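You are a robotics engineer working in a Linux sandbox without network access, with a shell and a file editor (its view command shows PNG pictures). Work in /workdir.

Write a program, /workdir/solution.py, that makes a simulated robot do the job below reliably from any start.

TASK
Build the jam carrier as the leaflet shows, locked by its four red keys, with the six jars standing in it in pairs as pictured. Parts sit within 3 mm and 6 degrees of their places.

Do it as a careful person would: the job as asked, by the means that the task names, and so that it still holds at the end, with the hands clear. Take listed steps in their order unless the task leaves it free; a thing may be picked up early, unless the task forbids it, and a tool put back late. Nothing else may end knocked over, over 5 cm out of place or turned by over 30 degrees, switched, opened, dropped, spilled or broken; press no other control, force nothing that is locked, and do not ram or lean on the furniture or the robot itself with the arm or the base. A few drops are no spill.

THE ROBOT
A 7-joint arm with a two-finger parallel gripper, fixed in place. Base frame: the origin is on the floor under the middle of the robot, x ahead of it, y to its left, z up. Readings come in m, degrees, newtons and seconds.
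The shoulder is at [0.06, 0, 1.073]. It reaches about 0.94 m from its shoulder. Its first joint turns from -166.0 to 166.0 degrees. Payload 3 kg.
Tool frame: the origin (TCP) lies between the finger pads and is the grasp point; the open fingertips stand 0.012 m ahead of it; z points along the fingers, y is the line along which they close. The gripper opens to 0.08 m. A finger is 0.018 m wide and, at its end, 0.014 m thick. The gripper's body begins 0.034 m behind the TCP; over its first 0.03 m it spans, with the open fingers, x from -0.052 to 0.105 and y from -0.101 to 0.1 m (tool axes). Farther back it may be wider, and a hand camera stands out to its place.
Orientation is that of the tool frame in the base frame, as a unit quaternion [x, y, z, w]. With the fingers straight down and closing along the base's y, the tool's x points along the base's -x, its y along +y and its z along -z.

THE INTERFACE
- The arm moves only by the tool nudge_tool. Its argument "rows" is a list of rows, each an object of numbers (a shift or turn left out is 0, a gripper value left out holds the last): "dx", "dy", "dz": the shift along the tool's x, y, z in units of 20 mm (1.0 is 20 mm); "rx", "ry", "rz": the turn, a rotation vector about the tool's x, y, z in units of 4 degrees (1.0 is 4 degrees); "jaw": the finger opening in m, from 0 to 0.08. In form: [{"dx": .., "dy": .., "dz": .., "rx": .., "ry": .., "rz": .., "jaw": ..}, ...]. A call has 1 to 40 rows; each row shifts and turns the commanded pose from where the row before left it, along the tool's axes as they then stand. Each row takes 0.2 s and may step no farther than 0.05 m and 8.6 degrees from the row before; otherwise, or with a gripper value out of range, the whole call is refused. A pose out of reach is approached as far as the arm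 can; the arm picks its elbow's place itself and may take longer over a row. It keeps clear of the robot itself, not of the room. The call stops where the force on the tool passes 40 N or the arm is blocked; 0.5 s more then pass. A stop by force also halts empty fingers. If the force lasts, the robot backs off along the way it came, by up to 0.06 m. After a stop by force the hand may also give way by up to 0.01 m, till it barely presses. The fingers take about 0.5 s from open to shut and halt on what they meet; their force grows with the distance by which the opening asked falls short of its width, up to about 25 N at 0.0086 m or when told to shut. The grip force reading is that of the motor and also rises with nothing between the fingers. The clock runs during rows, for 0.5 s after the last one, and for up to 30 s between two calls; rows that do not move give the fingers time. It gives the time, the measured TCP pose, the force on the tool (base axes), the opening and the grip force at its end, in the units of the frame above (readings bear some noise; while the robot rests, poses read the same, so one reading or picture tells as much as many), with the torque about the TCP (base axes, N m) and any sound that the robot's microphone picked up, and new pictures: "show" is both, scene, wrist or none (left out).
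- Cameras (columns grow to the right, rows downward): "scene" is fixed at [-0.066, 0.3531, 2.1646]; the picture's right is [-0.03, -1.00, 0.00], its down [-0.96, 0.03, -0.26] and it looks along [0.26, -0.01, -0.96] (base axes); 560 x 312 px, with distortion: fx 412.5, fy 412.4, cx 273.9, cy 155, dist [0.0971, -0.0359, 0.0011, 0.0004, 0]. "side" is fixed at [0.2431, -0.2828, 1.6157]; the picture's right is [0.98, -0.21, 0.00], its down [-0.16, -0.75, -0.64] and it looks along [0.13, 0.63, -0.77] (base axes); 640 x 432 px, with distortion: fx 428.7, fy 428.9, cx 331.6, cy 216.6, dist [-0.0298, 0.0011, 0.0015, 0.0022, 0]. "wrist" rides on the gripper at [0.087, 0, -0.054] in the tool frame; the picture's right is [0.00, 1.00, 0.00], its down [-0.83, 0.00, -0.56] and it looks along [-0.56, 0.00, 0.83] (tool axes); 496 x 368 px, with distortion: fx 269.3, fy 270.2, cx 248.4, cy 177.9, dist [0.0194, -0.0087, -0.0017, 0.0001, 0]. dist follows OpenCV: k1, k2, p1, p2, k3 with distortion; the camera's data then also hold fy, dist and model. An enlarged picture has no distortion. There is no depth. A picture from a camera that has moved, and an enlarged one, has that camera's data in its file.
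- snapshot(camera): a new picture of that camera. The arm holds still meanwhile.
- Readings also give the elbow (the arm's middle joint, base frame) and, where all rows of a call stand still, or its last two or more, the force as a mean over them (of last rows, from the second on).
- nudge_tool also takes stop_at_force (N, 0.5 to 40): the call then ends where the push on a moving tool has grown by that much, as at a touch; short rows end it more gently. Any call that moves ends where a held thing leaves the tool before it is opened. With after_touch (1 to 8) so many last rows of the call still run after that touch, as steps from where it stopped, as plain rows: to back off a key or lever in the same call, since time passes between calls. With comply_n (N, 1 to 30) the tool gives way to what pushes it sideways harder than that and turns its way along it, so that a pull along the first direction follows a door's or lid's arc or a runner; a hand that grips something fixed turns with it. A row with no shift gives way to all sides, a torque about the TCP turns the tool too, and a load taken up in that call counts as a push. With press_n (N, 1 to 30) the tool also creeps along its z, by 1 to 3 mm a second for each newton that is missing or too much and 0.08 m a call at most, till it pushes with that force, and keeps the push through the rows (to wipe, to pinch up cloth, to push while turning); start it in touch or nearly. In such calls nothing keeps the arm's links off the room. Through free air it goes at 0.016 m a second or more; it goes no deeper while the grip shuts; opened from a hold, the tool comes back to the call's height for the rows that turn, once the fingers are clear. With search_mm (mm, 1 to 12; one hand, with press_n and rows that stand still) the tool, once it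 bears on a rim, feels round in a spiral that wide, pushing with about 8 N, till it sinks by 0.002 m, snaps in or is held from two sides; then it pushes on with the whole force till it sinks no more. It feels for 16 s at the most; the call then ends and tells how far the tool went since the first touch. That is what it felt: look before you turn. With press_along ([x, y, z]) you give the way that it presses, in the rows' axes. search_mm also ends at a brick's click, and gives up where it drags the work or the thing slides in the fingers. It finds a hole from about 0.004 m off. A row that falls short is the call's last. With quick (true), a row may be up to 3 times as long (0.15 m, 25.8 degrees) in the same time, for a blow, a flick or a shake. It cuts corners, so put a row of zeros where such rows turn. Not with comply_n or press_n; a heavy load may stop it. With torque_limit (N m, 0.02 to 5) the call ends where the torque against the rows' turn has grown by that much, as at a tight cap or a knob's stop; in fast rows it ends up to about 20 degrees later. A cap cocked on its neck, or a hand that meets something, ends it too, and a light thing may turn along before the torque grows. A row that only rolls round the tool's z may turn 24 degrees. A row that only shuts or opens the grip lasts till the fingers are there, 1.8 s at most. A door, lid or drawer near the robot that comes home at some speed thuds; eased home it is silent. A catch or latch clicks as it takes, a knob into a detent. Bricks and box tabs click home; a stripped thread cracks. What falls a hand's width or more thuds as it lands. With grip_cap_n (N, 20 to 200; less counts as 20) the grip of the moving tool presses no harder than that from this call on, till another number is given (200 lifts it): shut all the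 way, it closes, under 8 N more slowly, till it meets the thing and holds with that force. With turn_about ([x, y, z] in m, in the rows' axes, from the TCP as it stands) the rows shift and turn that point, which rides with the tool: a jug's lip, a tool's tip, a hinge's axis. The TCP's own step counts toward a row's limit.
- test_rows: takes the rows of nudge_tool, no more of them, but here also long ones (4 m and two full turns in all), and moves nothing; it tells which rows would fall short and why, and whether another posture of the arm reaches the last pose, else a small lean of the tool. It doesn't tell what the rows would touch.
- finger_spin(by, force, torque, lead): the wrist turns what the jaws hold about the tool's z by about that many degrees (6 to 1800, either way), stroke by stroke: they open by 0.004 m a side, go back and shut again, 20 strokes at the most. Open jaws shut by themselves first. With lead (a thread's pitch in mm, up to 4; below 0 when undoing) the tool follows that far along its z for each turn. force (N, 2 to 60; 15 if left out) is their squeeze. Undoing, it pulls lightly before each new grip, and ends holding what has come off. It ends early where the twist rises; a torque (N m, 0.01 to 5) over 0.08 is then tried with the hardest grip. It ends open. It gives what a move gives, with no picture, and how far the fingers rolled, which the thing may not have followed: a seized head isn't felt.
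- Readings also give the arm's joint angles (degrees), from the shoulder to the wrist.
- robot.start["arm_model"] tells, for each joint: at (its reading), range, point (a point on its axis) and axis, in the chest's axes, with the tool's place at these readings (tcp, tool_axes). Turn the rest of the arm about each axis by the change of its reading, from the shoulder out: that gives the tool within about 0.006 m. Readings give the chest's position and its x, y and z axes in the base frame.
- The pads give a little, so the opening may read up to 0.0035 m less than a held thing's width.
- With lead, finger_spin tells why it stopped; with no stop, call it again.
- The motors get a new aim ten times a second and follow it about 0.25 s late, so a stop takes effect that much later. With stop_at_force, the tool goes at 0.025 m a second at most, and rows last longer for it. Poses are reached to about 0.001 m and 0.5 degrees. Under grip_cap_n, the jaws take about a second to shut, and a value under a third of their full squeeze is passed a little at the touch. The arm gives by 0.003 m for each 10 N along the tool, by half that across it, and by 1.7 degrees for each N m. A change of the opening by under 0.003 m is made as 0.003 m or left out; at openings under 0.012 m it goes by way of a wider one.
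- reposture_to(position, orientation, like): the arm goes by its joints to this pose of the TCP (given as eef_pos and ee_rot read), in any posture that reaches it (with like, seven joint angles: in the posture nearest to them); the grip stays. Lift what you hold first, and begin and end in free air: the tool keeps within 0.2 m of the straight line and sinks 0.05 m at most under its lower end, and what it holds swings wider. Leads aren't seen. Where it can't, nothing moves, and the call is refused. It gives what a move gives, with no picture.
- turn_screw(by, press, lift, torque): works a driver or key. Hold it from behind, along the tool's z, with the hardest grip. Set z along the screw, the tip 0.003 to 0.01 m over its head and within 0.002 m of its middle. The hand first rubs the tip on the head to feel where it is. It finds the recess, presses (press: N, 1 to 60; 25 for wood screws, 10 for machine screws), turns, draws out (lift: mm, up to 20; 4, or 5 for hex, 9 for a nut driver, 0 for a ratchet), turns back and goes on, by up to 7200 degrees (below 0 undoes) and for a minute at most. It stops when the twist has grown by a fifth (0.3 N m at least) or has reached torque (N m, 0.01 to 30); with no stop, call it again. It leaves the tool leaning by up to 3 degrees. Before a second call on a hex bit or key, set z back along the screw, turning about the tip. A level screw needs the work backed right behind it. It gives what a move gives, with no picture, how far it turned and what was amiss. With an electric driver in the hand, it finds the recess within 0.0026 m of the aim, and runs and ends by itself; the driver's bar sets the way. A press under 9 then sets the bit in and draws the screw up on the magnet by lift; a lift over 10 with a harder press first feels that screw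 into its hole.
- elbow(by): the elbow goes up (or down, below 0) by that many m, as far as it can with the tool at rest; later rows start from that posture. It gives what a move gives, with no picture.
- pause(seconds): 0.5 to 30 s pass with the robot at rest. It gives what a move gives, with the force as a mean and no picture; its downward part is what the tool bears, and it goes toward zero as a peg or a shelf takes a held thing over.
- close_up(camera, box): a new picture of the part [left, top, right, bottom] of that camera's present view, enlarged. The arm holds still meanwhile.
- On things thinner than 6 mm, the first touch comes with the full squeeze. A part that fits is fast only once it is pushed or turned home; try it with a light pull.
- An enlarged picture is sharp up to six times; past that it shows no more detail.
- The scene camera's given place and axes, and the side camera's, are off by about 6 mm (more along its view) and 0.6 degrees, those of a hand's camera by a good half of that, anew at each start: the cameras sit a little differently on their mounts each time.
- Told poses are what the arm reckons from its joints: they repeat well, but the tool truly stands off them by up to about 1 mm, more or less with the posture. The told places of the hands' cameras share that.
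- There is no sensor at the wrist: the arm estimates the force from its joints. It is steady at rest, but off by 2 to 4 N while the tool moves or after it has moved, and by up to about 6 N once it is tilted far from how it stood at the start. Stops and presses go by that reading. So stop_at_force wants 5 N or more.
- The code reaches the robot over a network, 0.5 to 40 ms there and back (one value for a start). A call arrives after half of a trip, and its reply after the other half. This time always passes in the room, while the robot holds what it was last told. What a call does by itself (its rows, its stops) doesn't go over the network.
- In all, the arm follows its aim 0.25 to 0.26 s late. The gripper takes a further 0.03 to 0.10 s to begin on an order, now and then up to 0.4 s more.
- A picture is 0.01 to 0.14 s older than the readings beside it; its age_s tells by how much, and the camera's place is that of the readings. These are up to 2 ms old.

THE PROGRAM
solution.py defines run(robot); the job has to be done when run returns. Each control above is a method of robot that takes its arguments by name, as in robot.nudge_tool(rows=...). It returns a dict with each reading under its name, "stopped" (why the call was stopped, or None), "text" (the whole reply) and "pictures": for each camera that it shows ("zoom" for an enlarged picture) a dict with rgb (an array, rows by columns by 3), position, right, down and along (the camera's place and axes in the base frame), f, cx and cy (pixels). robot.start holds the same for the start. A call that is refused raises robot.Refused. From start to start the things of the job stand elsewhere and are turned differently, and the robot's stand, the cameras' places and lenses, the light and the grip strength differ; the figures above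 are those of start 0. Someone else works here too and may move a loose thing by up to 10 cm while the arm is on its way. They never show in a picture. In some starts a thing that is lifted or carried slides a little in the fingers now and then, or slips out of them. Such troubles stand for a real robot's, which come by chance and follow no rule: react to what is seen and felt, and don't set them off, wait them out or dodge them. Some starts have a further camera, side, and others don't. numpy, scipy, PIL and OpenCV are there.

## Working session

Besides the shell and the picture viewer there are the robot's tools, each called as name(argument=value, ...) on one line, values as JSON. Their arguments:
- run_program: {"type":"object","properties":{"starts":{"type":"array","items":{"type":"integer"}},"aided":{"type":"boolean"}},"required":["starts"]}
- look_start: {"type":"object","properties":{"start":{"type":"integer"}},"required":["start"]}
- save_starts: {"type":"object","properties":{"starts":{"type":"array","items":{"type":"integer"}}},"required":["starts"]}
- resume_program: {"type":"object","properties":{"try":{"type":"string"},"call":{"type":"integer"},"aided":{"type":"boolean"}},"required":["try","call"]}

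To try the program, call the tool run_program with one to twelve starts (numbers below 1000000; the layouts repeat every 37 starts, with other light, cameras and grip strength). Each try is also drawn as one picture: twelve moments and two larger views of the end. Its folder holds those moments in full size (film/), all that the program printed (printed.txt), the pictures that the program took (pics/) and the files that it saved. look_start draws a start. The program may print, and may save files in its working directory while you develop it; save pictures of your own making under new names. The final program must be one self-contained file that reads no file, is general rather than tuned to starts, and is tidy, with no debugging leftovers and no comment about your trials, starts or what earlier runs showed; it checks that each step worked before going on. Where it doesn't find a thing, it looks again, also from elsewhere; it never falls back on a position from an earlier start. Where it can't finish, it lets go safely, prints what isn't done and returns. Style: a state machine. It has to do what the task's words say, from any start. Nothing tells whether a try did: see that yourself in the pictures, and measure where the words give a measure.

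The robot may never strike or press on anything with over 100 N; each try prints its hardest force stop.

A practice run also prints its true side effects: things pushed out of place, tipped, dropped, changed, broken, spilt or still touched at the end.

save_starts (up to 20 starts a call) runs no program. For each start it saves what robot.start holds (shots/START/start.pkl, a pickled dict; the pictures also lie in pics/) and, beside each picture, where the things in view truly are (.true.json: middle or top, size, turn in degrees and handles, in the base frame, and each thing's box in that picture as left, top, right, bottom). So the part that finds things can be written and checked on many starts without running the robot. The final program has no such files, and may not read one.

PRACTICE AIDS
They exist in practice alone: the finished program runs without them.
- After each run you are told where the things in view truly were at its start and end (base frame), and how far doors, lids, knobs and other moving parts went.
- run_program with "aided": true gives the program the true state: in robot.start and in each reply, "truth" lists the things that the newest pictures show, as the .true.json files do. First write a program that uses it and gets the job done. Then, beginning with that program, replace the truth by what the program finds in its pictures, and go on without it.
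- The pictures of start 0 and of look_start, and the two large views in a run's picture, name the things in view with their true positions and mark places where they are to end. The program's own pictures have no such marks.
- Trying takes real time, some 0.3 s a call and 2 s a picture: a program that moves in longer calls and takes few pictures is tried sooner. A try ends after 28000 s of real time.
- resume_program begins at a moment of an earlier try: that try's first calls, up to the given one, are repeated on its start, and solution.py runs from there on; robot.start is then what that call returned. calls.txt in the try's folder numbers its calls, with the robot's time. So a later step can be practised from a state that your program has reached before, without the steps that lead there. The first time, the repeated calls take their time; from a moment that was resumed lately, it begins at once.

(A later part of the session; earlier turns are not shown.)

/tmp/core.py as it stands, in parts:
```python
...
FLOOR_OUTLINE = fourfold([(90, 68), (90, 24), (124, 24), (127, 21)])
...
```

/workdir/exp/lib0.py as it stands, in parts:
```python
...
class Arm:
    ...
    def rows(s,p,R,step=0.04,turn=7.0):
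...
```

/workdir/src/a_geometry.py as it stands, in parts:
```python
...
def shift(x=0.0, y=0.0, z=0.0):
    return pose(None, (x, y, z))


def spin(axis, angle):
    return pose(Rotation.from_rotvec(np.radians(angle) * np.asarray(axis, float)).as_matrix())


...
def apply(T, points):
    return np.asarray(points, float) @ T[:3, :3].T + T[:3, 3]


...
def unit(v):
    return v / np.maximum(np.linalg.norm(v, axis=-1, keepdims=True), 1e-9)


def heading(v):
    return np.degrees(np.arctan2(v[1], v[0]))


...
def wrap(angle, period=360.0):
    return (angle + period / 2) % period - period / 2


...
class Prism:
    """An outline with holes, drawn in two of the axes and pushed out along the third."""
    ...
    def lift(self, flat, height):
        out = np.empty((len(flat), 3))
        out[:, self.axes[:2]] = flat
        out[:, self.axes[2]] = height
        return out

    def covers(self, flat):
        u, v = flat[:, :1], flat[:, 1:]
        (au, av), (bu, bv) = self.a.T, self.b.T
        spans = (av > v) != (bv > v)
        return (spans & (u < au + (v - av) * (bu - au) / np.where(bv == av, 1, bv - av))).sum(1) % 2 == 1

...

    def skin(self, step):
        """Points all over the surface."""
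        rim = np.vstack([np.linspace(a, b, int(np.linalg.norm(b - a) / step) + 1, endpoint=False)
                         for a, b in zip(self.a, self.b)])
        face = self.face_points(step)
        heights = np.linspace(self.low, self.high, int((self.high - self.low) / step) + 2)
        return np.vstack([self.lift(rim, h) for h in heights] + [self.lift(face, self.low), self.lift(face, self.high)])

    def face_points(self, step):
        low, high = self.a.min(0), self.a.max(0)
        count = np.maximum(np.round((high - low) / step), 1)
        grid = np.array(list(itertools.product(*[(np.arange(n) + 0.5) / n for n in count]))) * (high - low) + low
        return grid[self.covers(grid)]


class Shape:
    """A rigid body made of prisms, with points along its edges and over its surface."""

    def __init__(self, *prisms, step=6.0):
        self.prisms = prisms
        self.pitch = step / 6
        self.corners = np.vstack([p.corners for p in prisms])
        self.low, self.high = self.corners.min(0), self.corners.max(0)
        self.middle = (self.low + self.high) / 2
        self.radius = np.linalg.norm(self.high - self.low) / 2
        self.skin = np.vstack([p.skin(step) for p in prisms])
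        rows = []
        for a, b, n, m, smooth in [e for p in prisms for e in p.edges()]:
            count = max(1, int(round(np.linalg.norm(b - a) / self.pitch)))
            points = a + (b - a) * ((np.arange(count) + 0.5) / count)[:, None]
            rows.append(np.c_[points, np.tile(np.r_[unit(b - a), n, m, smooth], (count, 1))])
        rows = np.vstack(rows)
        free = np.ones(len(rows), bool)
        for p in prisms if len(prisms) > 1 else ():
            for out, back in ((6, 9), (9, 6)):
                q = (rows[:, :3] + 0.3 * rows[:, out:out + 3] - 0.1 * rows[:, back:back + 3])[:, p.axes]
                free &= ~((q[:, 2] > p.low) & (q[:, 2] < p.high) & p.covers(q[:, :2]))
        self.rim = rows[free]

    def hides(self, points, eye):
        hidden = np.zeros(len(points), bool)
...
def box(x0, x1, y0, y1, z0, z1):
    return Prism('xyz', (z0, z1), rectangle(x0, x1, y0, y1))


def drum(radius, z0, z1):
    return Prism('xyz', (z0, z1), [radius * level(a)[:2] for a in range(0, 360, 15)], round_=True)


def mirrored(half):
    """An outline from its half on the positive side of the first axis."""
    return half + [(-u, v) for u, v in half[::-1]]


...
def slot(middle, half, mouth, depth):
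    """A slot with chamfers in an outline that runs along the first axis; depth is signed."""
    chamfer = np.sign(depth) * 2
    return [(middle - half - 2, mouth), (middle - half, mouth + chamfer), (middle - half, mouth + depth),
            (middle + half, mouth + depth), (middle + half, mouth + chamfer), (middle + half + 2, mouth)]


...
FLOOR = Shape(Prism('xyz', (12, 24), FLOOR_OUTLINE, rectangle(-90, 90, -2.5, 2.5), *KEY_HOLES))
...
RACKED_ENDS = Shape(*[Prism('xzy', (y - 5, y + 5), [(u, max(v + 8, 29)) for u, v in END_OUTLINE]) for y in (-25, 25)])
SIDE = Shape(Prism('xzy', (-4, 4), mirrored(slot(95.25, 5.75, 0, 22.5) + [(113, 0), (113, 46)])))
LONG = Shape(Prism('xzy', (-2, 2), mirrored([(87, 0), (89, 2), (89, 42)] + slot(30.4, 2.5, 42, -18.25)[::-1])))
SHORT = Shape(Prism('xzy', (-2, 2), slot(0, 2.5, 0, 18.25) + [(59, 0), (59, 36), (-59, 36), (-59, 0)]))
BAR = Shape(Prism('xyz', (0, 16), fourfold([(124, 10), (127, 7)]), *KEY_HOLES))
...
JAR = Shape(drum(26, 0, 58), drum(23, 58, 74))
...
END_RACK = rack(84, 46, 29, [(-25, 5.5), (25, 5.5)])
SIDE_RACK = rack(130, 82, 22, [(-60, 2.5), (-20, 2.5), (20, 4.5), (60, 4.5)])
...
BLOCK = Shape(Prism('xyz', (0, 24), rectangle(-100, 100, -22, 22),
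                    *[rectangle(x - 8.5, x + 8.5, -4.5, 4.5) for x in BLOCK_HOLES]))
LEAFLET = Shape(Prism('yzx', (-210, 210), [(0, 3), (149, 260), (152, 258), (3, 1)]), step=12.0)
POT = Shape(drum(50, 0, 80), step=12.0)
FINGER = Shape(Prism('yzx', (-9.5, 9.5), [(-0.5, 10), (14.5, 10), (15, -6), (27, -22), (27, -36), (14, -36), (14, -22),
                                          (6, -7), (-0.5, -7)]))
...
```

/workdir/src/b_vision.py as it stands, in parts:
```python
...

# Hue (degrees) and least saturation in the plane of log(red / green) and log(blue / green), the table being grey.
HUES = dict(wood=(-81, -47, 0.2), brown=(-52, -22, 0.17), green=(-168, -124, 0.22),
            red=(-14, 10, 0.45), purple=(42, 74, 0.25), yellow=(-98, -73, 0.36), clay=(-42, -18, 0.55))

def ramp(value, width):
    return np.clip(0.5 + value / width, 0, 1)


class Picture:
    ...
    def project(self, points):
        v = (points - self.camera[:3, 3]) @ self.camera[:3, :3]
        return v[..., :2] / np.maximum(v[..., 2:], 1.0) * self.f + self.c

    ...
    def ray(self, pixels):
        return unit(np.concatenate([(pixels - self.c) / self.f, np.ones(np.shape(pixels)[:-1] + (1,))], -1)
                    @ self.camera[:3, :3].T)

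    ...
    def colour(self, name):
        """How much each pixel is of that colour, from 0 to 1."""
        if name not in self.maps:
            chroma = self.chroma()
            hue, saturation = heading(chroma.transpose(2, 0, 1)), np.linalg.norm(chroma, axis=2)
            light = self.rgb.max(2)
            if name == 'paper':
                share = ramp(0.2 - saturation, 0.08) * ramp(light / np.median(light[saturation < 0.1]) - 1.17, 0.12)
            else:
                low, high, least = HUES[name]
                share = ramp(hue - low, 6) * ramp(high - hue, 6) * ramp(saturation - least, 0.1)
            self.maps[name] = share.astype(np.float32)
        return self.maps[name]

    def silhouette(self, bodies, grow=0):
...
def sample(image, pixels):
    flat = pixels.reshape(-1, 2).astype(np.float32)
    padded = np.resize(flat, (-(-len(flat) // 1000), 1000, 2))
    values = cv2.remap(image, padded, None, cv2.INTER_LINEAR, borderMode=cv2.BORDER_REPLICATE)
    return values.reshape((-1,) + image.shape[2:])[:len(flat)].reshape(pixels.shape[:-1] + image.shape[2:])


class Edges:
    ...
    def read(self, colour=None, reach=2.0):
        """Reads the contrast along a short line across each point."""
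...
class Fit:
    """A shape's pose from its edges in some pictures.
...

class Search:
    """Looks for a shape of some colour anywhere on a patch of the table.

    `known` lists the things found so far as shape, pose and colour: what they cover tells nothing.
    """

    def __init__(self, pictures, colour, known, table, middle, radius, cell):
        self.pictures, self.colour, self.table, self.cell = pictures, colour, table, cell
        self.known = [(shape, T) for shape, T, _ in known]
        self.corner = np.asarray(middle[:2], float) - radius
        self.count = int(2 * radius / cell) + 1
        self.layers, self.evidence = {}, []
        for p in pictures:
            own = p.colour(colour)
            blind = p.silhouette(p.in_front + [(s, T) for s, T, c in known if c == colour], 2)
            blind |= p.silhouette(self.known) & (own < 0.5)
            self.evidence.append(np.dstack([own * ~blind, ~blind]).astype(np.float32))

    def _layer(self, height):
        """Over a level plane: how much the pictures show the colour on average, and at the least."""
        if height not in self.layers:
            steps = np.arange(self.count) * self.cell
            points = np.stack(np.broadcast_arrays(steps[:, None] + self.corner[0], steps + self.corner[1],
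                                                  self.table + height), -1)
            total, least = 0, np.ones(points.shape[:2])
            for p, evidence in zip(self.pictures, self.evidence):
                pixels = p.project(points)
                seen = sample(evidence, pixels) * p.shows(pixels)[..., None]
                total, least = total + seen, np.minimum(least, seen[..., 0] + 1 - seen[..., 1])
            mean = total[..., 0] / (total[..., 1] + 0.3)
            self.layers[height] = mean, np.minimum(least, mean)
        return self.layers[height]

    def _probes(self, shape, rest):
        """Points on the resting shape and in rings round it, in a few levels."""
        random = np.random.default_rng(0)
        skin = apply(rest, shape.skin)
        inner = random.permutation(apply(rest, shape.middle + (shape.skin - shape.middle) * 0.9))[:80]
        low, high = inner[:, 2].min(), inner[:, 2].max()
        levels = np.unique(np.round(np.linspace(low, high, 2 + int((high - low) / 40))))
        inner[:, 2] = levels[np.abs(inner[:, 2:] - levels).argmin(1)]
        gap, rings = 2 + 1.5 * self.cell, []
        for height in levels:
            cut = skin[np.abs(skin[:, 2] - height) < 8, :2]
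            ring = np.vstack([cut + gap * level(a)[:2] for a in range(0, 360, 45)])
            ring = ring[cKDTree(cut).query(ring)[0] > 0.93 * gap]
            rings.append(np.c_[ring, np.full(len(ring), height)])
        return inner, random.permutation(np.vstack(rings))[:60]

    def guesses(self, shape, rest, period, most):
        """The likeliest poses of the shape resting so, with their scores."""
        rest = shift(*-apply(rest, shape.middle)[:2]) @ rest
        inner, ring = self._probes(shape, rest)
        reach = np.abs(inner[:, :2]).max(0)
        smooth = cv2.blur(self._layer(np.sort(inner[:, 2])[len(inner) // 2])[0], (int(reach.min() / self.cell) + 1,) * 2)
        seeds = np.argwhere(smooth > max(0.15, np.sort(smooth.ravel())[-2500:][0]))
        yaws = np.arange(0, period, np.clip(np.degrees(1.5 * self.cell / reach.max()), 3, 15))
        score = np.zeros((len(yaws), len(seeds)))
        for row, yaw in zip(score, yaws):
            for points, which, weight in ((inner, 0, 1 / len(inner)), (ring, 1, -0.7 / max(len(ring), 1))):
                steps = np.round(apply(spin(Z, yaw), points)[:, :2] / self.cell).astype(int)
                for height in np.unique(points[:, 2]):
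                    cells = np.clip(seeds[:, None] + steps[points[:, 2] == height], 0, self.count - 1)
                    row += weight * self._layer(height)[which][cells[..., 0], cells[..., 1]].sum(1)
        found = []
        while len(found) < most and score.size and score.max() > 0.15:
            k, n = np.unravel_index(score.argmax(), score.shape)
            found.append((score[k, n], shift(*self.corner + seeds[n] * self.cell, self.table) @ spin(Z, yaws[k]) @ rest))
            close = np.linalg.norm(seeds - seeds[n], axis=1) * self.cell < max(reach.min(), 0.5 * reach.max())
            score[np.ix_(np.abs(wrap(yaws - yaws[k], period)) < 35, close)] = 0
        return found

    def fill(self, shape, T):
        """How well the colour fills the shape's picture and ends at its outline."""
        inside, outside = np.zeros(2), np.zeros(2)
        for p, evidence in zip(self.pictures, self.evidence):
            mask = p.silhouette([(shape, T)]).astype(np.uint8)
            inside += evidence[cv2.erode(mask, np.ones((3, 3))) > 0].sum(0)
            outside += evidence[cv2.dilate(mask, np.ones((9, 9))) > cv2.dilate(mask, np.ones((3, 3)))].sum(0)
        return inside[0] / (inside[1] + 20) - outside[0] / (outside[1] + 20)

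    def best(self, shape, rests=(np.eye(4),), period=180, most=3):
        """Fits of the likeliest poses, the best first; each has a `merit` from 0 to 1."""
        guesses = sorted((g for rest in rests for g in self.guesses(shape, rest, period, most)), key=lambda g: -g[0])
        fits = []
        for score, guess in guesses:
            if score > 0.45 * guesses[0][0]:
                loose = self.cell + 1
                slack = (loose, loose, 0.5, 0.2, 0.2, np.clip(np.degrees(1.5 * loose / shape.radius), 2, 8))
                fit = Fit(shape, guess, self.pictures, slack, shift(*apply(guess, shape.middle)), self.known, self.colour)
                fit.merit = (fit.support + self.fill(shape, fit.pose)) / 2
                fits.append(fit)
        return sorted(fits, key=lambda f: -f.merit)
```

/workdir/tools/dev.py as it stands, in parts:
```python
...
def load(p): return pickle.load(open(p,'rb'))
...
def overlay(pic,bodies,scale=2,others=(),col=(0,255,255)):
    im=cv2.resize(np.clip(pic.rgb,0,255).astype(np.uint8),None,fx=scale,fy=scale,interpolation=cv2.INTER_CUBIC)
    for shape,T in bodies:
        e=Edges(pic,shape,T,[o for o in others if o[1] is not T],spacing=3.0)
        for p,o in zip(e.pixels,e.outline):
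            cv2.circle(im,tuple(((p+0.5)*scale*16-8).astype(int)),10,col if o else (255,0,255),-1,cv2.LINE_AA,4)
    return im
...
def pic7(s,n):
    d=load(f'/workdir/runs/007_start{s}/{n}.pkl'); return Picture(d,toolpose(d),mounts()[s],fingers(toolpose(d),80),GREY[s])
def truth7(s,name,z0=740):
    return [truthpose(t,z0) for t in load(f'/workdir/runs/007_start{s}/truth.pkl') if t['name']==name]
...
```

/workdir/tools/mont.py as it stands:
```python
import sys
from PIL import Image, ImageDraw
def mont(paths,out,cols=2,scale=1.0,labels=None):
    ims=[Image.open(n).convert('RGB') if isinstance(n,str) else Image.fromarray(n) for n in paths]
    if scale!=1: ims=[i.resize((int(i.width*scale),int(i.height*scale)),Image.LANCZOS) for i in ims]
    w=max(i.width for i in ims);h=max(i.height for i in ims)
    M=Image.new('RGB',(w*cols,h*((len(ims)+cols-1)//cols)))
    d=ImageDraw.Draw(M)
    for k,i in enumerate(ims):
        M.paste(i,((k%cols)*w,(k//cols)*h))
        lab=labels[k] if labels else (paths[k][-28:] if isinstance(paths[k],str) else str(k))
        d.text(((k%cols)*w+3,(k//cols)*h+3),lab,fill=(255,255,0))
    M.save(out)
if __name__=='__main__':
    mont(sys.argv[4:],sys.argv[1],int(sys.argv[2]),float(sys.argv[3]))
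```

View /workdir/pics/m.png

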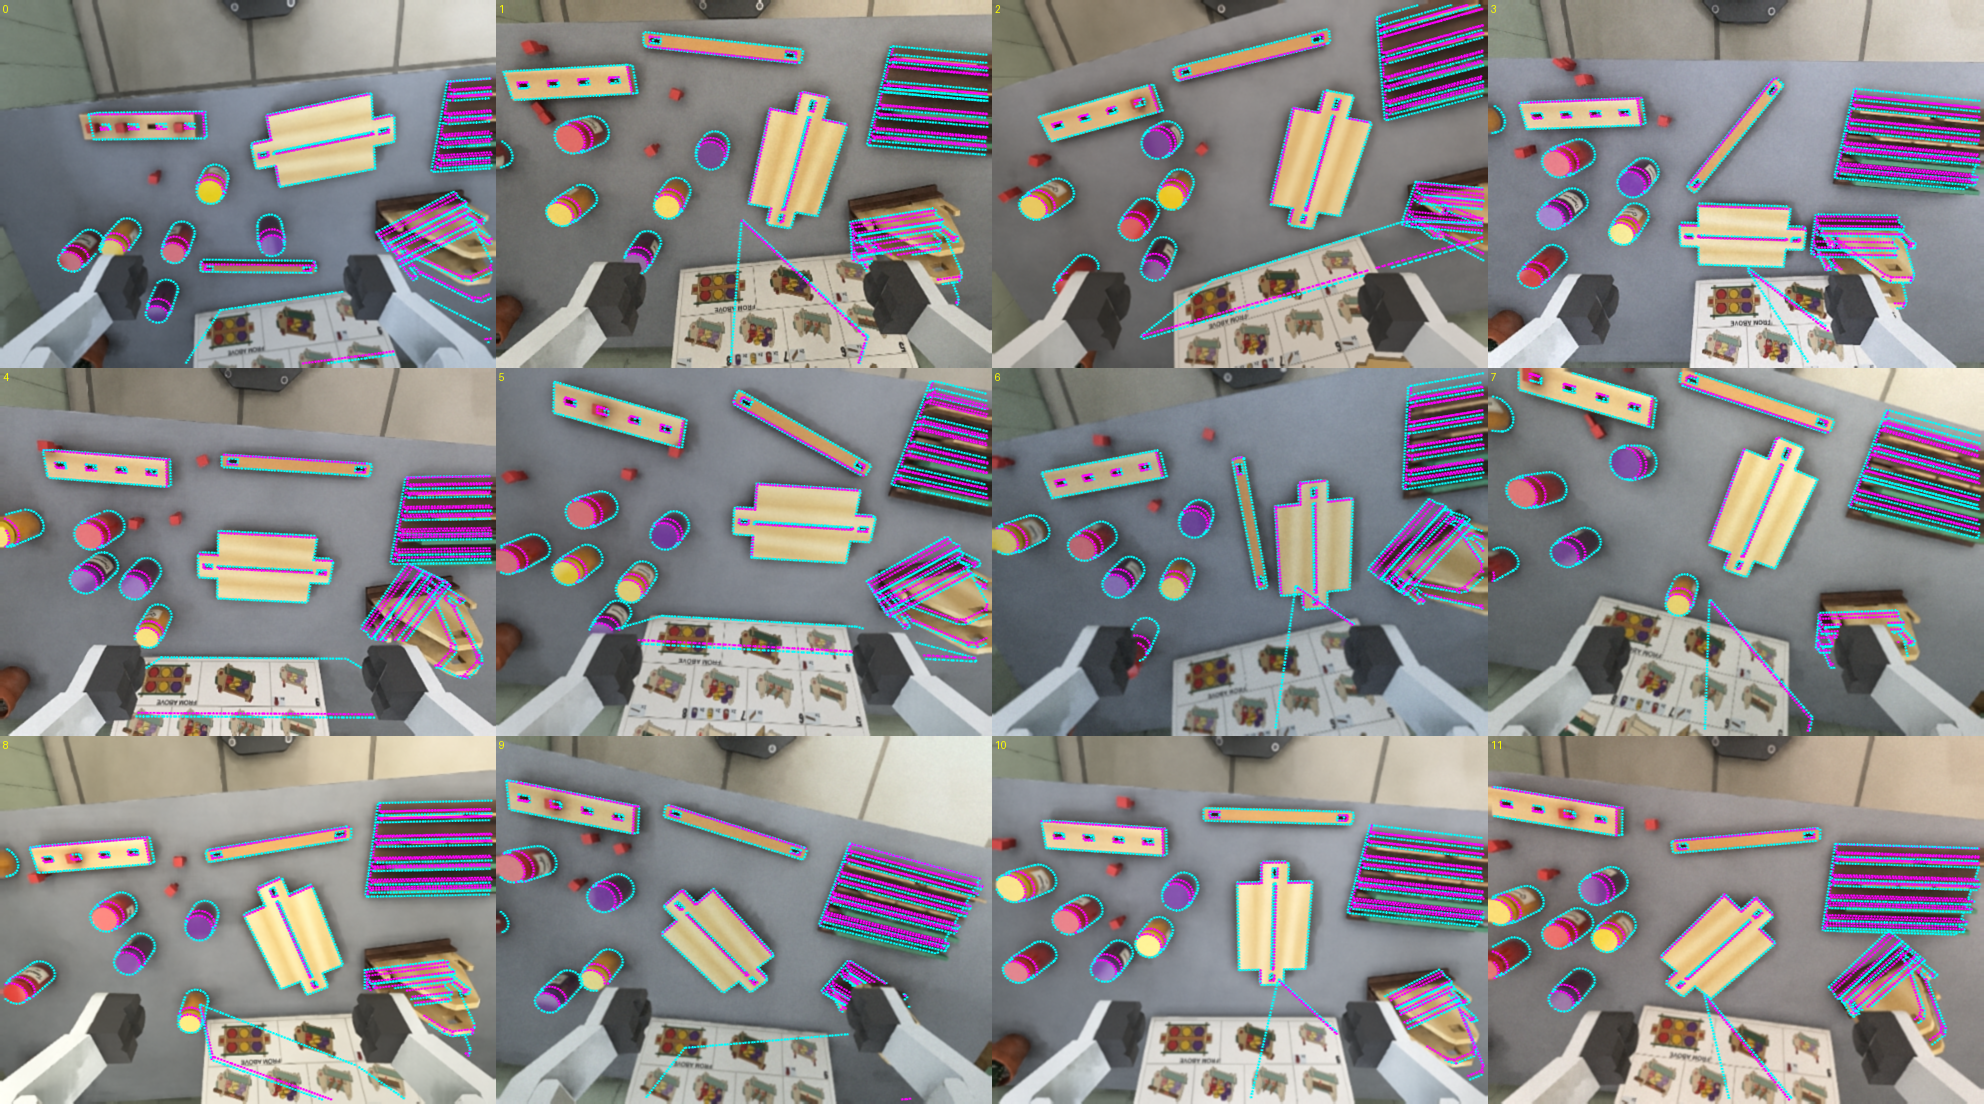

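```bash
cd /workdir && python3 - <<'E'
s=open('/workdir/src/b_vision.py').read()
i=s.index('class Search:')
s=s[:i]+'''class Search:
    """Looks for a shape of some colour anywhere on a round patch of the table.

    `known` lists the things found so far as shape, pose and colour: what they cover tells nothing.
    """

    def __init__(self, pictures, colour, known, middle, radius):
        self.pictures, self.colour, self.middle, self.radius = pictures, colour, np.asarray(middle, float), radius
        self.known = [(shape, T) for shape, T, _ in known]
        self.random = np.random.default_rng(0)
        self.evidence = []
        for p in pictures:
            own = p.colour(colour)
            blind = p.silhouette(p.in_front + [(s, T) for s, T, c in known if c == colour], 2)
            blind |= p.silhouette(self.known) & (own < 0.5)
            blind[[0, -1]] = blind[:, [0, -1]] = True
            self.evidence.append((2 * own - 1) * ~blind)

    def _seeds(self, height):
        """Places where the colour shows, taking it to be at that height."""
        places = []
        for p, evidence in zip(self.pictures, self.evidence):
            rays = p.ray(np.argwhere(evidence > 0.3)[:, ::-1])
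            rays = rays[rays[:, 2] < -0.05]
            places.append(p.camera[:2, 3] + rays[:, :2] * (self.middle[2] + height - p.camera[2, 3]) / rays[:, 2:])
        places = np.vstack(places)
        return places[np.linalg.norm(places - self.middle[:2], axis=1) < self.radius]

    def _overlap(self, points, normals, trials):
        """For each trial (x, y, yaw): the area in the colour less the area outside it."""
        turns = Rotation.from_euler('z', trials[:, 2], degrees=True).as_matrix().transpose(0, 2, 1).astype(np.float32)
        places = np.c_[trials[:, :2], np.full(len(trials), self.middle[2])].astype(np.float32)
        points, normals = points.astype(np.float32) @ turns + places[:, None], normals.astype(np.float32) @ turns
        score = np.zeros(len(trials))
        for p, evidence in zip(self.pictures, self.evidence):
            facing = (normals @ unit(p.camera[:3, 3] - places)[..., None])[..., 0].clip(0)
            score += (sample(evidence, p.project(points)) * facing).sum(1)
        return np.where(np.linalg.norm(trials[:, :2] - self.middle[:2], axis=1) < self.radius, score, -np.inf)

    def guesses(self, shape, rest, period, most):
        """The likeliest poses of the shape resting so."""
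        rest = shift(*-apply(rest, shape.middle)[:2]) @ rest
        chosen = self.random.permutation(len(shape.skin))[:150]
        points, normals = apply(rest, shape.skin[chosen]), shape.normals[chosen] @ rest[:3, :3].T
        seeds = self._seeds(points[:, 2].mean())
        if not len(seeds):
            return []
        trials = np.c_[self.random.choice(seeds, 1500), self.random.uniform(0, period, 1500)]
        for width in shape.radius * np.array([0.3, 0.15, 0.08, 0.04, 0.02]):
            score = self._overlap(points, normals, trials)
            leaders = self._distinct(trials, score, 0.8 * width, shape.radius, period, 6 * most + 6)
            if not len(leaders):
                return []
            cloud = self.random.normal(size=(500, 3)) * (width, width, np.degrees(width / shape.radius))
            trials = np.vstack([leaders, np.resize(leaders, (500, 3)) + cloud * self.random.uniform(0.2, 1, (500, 1))])
        leaders = self._distinct(trials, self._overlap(points, normals, trials), 0.3 * shape.radius, shape.radius, period, most)
        return [shift(x, y, self.middle[2]) @ spin(Z, yaw) @ rest for x, y, yaw in leaders]

    @staticmethod
    def _distinct(trials, score, gap, lever, period, most):
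        score, best = score.copy(), []
        while len(best) < most and score.max() > -np.inf:
            best.append(trials[score.argmax()])
            d = trials - best[-1]
            score[np.hypot(np.hypot(d[:, 0], d[:, 1]), np.radians(wrap(d[:, 2], period)) * lever) < gap] = -np.inf
        return np.array(best)

    def fill(self, shape, T):
        """How well the colour fills the shape's picture and ends at its outline."""
        inside, outside = [], []
        for p, evidence in zip(self.pictures, self.evidence):
            mask = p.silhouette([(shape, T)]).astype(np.uint8)
            inside.append(evidence[cv2.erode(mask, np.ones((3, 3))) > 0])
            outside.append(evidence[cv2.dilate(mask, np.ones((9, 9))) > cv2.dilate(mask, np.ones((3, 3)))])
        inside, outside = np.concatenate(inside), np.concatenate(outside)
        return (inside > 0).sum() / ((inside != 0).sum() + 20) - (outside > 0).sum() / ((outside != 0).sum() + 20)

    def best(self, shape, rests=(np.eye(4),), period=180, most=3):
        """Fits of the likeliest poses, the best first; each has a `merit` from 0 to 1."""
        loose = 2 + 0.04 * shape.radius
        slack = (loose, loose, 0.5, 0.2, 0.2, min(np.degrees(loose / shape.radius), 8))
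        fits = []
        for guess in [g for rest in rests for g in self.guesses(shape, rest, period, most)]:
            fit = Fit(shape, guess, self.pictures, slack, shift(*apply(guess, shape.middle)), self.known, self.colour)
            fit.merit = (fit.support + self.fill(shape, fit.pose)) / 2
            fits.append(fit)
        return sorted(fits, key=lambda f: -f.merit)
'''
i=s.index('HUES = '); j=s.index('def ramp')
s=s[:i]+'''HUES = dict(wood=[(-81, -47, 0.2, 0.9)], brown=[(-52, -22, 0.17, 0.7)], green=[(-168, -124, 0.22, 9)],
            red=[(-14, 10, 0.45, 9)], purple=[(30, 74, 0.22, 9)], yellow=[(-98, -73, 0.36, 9), (-80, -50, 0.8, 9)])


'''+s[j:]
s=s.replace("# Hue (degrees) and least saturation in","# Ranges of hue (degrees) and saturation in")
s=s.replace('''                low, high, least = HUES[name]
                share = ramp(hue - low, 6) * ramp(high - hue, 6) * ramp(saturation - least, 0.1)
''','''                share = np.max([ramp(np.minimum(hue - low, high - hue), 6)
                                * ramp(np.minimum(saturation - least, most - saturation), 0.1)
                                for low, high, least, most in HUES[name]], 0)
''')
open('/workdir/src/b_vision.py','w').write(s)
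s=open('/workdir/src/a_geometry.py').read()
i=s.index('    def skin(self, step)'); j=s.index('class Shape')
s=s[:i]+'''    def skin(self, step):
        """Points spread evenly over the surface, each with its normal."""
        def spread(length):
            count = max(1, int(round(length / step)))
            return (np.arange(count) + 0.5) / count

        rim = np.vstack([[np.r_[a + share * (b - a), n] for share in spread(np.linalg.norm(b - a))]
                         for a, b, n in zip(self.a, self.b, self.normal)])
        low, size = self.a.min(0), np.ptp(self.a, axis=0)
        face = low + size * np.array(list(itertools.product(*map(spread, size))))
        face = face[self.covers(face)]
        heights = self.low + (self.high - self.low) * spread(self.high - self.low)
        return np.vstack([np.c_[self.lift(rim[:, :2], h), self.lift(rim[:, 2:], 0)] for h in heights]
                         + [np.c_[self.lift(face, h), self.lift(0 * face, s)] for h, s in ((self.low, -1), (self.high, 1))])


'''+s[j:]
s=s.replace("        self.skin = np.vstack([p.skin(step) for p in prisms])\n","        self.skin, self.normals = np.hsplit(np.vstack([p.skin(step) for p in prisms]), 2)\n")
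s=s.replace("        self.rim = rows[free]\n","        self.rim = rows[free]\n        self.cloud = np.vstack([self.skin, self.corners, self.rim[::6, :3]])\n")
s=s.replace("SIDE = Shape(Prism('xzy', (-4, 4), mirrored(slot(95.25, 5.75, 0, 22.5) + [(113, 0), (113, 46)])))","SIDE = Shape(Prism('xzy', (-4, 4), mirrored(slot(95.25, 5.75, 0, 22.5) + [(113, 0), (113, 46)])))\nRACKED_SIDES = Shape(box(-113, 113, 16, 24, 22, 54), box(-113, 113, 56, 64, 22, 54))")
s=s.replace("POT = Shape(drum(50, 0, 80), step=12.0)\n","")
open('/workdir/src/a_geometry.py','w').write(s)
E
cat > /tmp/t11.py <<'E'
import sys; sys.path.insert(0,'/workdir/tools')
from dev import *
ims=[]; W={}
PLATE=Shape(box(-130,130,-82,82,0,15),step=12)
for s in eval(sys.argv[1]):
    pics=[pic7(s,n) for n in ('sv0','sv1','sv2','fl0','fl3','er0') if os.path.exists(f'runs/007_start{s}/{n}.pkl')]
    d=unit((pics[1].camera[:3,3]-(60,0,0))*(1,1,0)); mid=np.array([60,0,740])+d*600
    known=[]; line=''; t=time.time(); w={}
    def go(name,shape,col,period=180,m=mid,rad=650,keep=True):
        global line
        f=Search(pics,col,known,m,rad).best(shape,period=period,most=2)
        if not f: line+=f' {name} NONE'; return
        line+=f' {name} '+'/'.join('%.2f'%x.merit for x in f[:2])
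        if keep: known.append((shape,f[0].pose,col))
        w.setdefault(name,[]).append(f[0].pose)
        return f[0].pose
    go('floor',FLOOR,'wood'); 
    R=go('plate',PLATE,'brown',keep=False); S=go('sides',RACKED_SIDES,'green',m=R[:3,3],rad=120)
    S=min([S,S@shift(0,80)@spin(Z,180)],key=lambda T:np.linalg.norm(T[:3,3]-R[:3,3])); known.append((SIDE_RACK,S,'wood')); w['srack']=[S]
    go('ends',RACKED_ENDS,'wood'); known.append((END_RACK,known[-1][1],'wood'))
    for c in ('red','yellow','purple'): go(c,JAR,c,1);go(c,JAR,c,1)
    go('block',BLOCK,'wood'); go('bar',BAR,'wood'); go('leaf',LEAFLET,'paper',360,mid+d*300,320)
    print(s,line,round(time.time()-t,1)); W[s]=w
    ims+=[overlay(p,[k[:2] for k in known],1) for p in pics[1:2]]
mont(ims,'pics/m.png',4)
pickle.dump(W,open('/workdir/exp/W.pkl','wb'))
E
python3 /tmp/t11.py "STARTS"
```

```text
1  floor 0.89 plate 0.51 sides 0.80 ends 0.85 red 0.52 red 0.47 yellow 0.42 yellow 0.42 purple 0.48 purple 0.45 block 0.68 bar 0.85 leaf 0.71/0.49 5.8
2  floor 0.85 plate 0.50 sides 0.75 ends 0.83 red 0.51 red 0.51 yellow 0.52 yellow 0.52 purple 0.56 purple 0.43 block 0.87 bar 0.83 leaf 0.61/0.16 5.8
3  floor 0.88 plate 0.56 sides 0.83 ends 0.82 red 0.49 red 0.65 yellow 0.49 yellow 0.47 purple 0.35 purple 0.29 block 0.83 bar 0.84 leaf 0.79 5.2
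4  floor 0.82 plate 0.48 sides 0.84 ends 0.78 red 0.67 red 0.56 yellow 0.47 yellow 0.43 purple 0.43 purple 0.46 block 0.80 bar 0.84 leaf 0.67/0.13 5.6
5  floor 0.90 plate 0.63 sides 0.83 ends 0.86 red 0.51 red 0.56 yellow 0.48 yellow 0.50 purple 0.46 purple 0.35 block 0.85 bar 0.85 leaf 0.78/0.45 5.5
6  floor 0.89 plate 0.60 sides 0.83 ends 0.83 red 0.64/0.57 red 0.61 yellow 0.58 yellow 0.38 purple 0.49 purple 0.35 block 0.86 bar 0.84 leaf 0.79 5.2
8  floor 0.85 plate 0.53 sides 0.79 ends 0.78 red 0.55 red 0.68 yellow 0.45 yellow 0.47 purple 0.45 purple 0.47 block 0.82 bar 0.78 leaf 0.72/0.19 5.8
11  floor 0.87 plate 0.60/0.21 sides 0.81 ends 0.82 red 0.58 red 0.51 yellow 0.48 yellow 0.41 purple 0.47 purple 0.46 block 0.87 bar 0.83 leaf 0.80/0.80 5.8
13  floor 0.81 plate 0.45/0.30 sides 0.79 ends 0.79 red 0.50 red 0.44 yellow 0.43 yellow 0.44 purple 0.46 purple 0.48 block 0.71 bar 0.75 leaf 0.17/-0.01 5.8
16  floor 0.85 plate 0.57 sides 0.82 ends 0.79 red 0.46 red 0.45 yellow 0.47 yellow 0.41 purple 0.43 purple 0.40 block 0.84 bar 0.86 leaf 0.74/0.23 5.4
17  floor 0.86 plate 0.48/0.23 sides 0.80 ends 0.83 red 0.63 red 0.55 yellow 0.50 yellow 0.49 purple 0.53 purple 0.38 block 0.85 bar 0.85 leaf 0.78/0.28 5.6
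19  floor 0.85 plate 0.57 sides 0.81 ends 0.81 red 0.57 red 0.42 yellow 0.51 yellow 0.48 purple 0.47 purple 0.45 block 0.83 bar 0.75 leaf 0.77 5.4
```

View /workdir/pics/m.png

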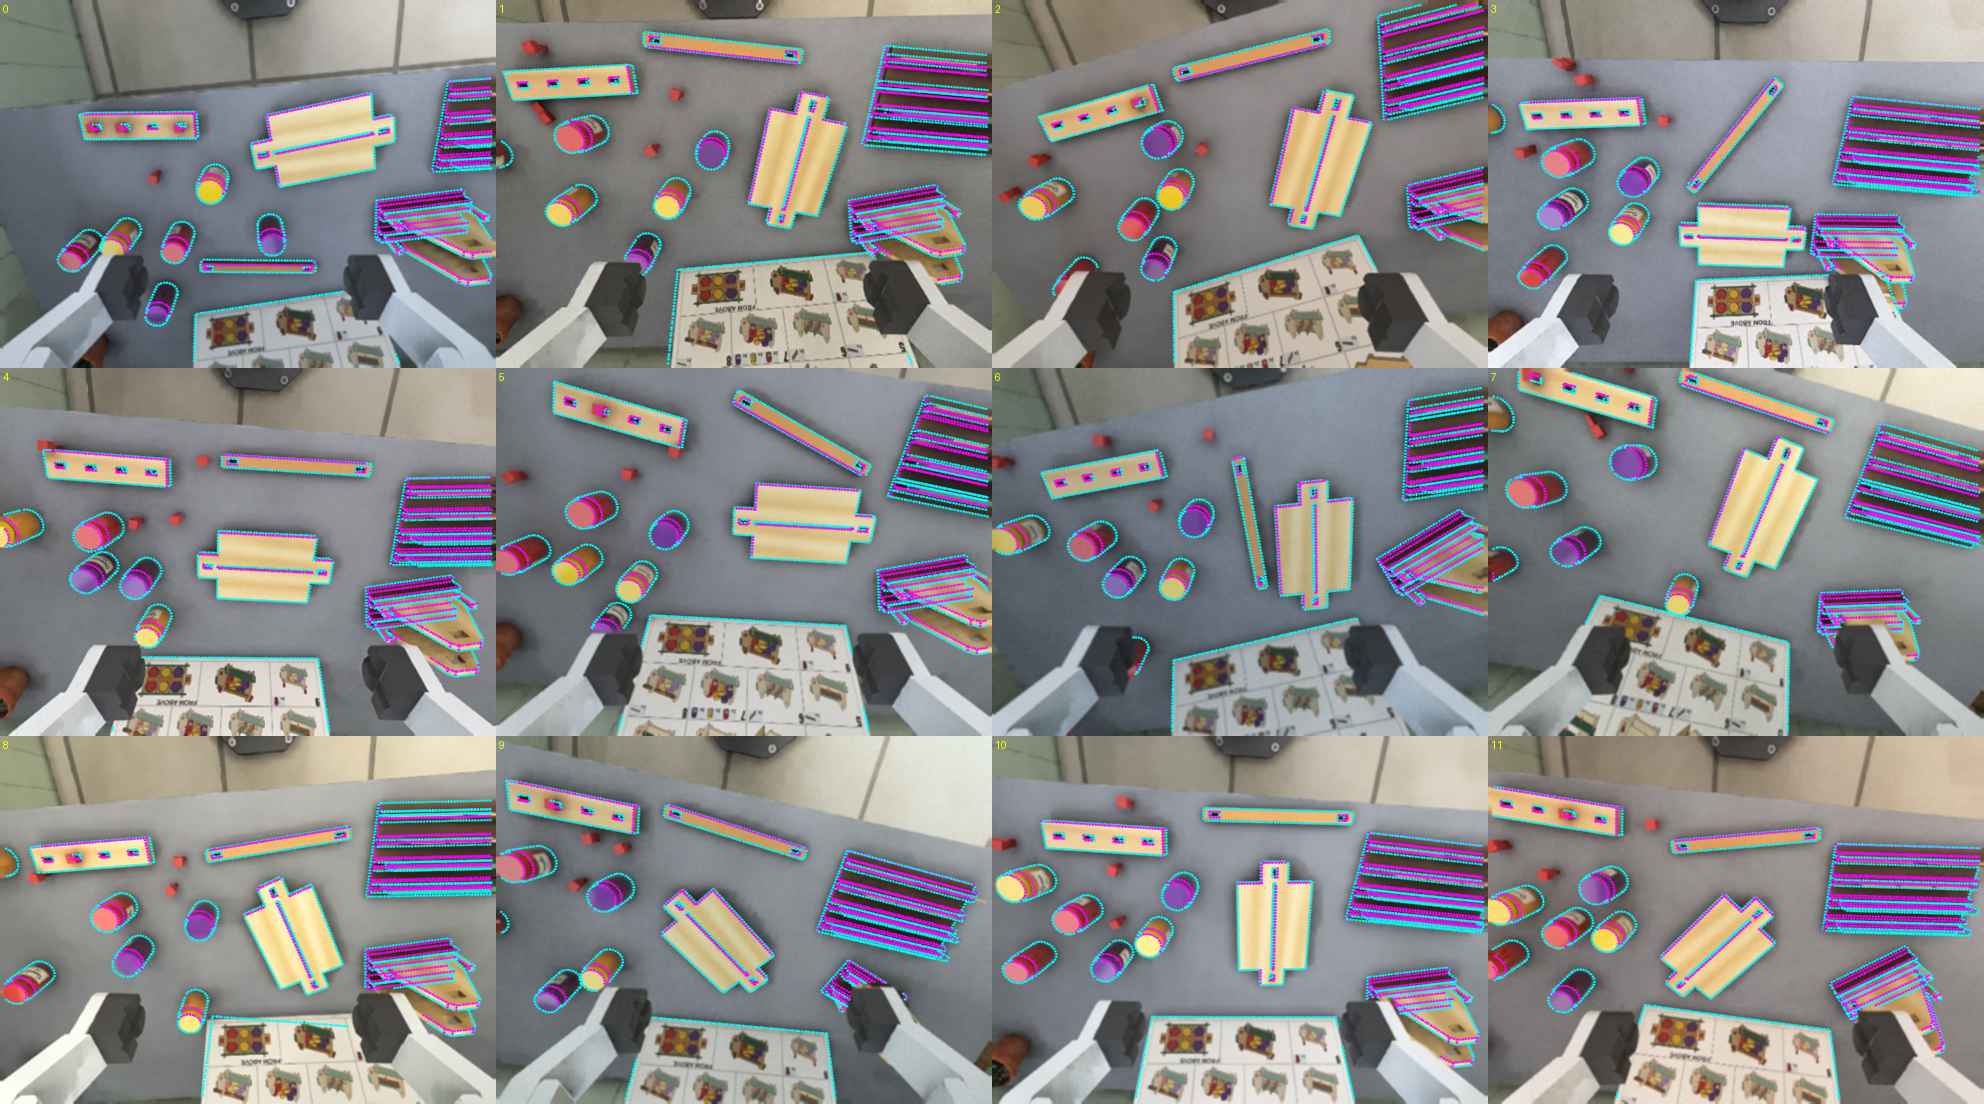

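```bash
cd /workdir && cat > /tmp/t12.py <<'E'
import sys; sys.path.insert(0,'/workdir/tools')
from dev import *
W=load('exp/W.pkl'); ims=[]
SH=dict(floor=(FLOOR,(230,200,120)),srack=(SIDE_RACK,(120,70,40)),ends=(END_RACK,(170,110,60)),red=(JAR,(220,40,40)),yellow=(JAR,(230,220,40)),purple=(JAR,(150,60,200)),block=(BLOCK,(200,170,120)),bar=(BAR,(255,140,30)),leaf=(LEAFLET,(230,230,230)))
for s,w in W.items():
    a=heading(w['leaf'][0][:3,3]-(60,0,0)); V=spin(Z,90-a)@shift(-60,0,0)
    im=np.full((350,500,3),60,np.uint8); k=0.4
    def px(P): P=apply(V,P); return np.c_[250+P[:,0]*k,350-(P[:,1]-150)*k].astype(np.int32)
    for r in (400,500,600,700,800): cv2.circle(im,(250,410),int(r*k),(100,100,100))
    for n,Ts in w.items():
        if n in SH:
            for T in Ts: cv2.fillPoly(im,[cv2.convexHull(px(apply(T,SH[n][0].corners))) if n!='floor' else px(apply(T,np.c_[FLOOR_OUTLINE,np.zeros(16)]))],SH[n][1])
    for T in truth7(s,'wooden key'): cv2.circle(im,tuple(px(T[None,:3,3])[0]),4,(255,0,0),-1)
    ims.append(im)
mont(ims,'pics/m.png',4,labels=[str(s) for s in W])
E
python3 /tmp/t12.py
```

```text
(no output)
```

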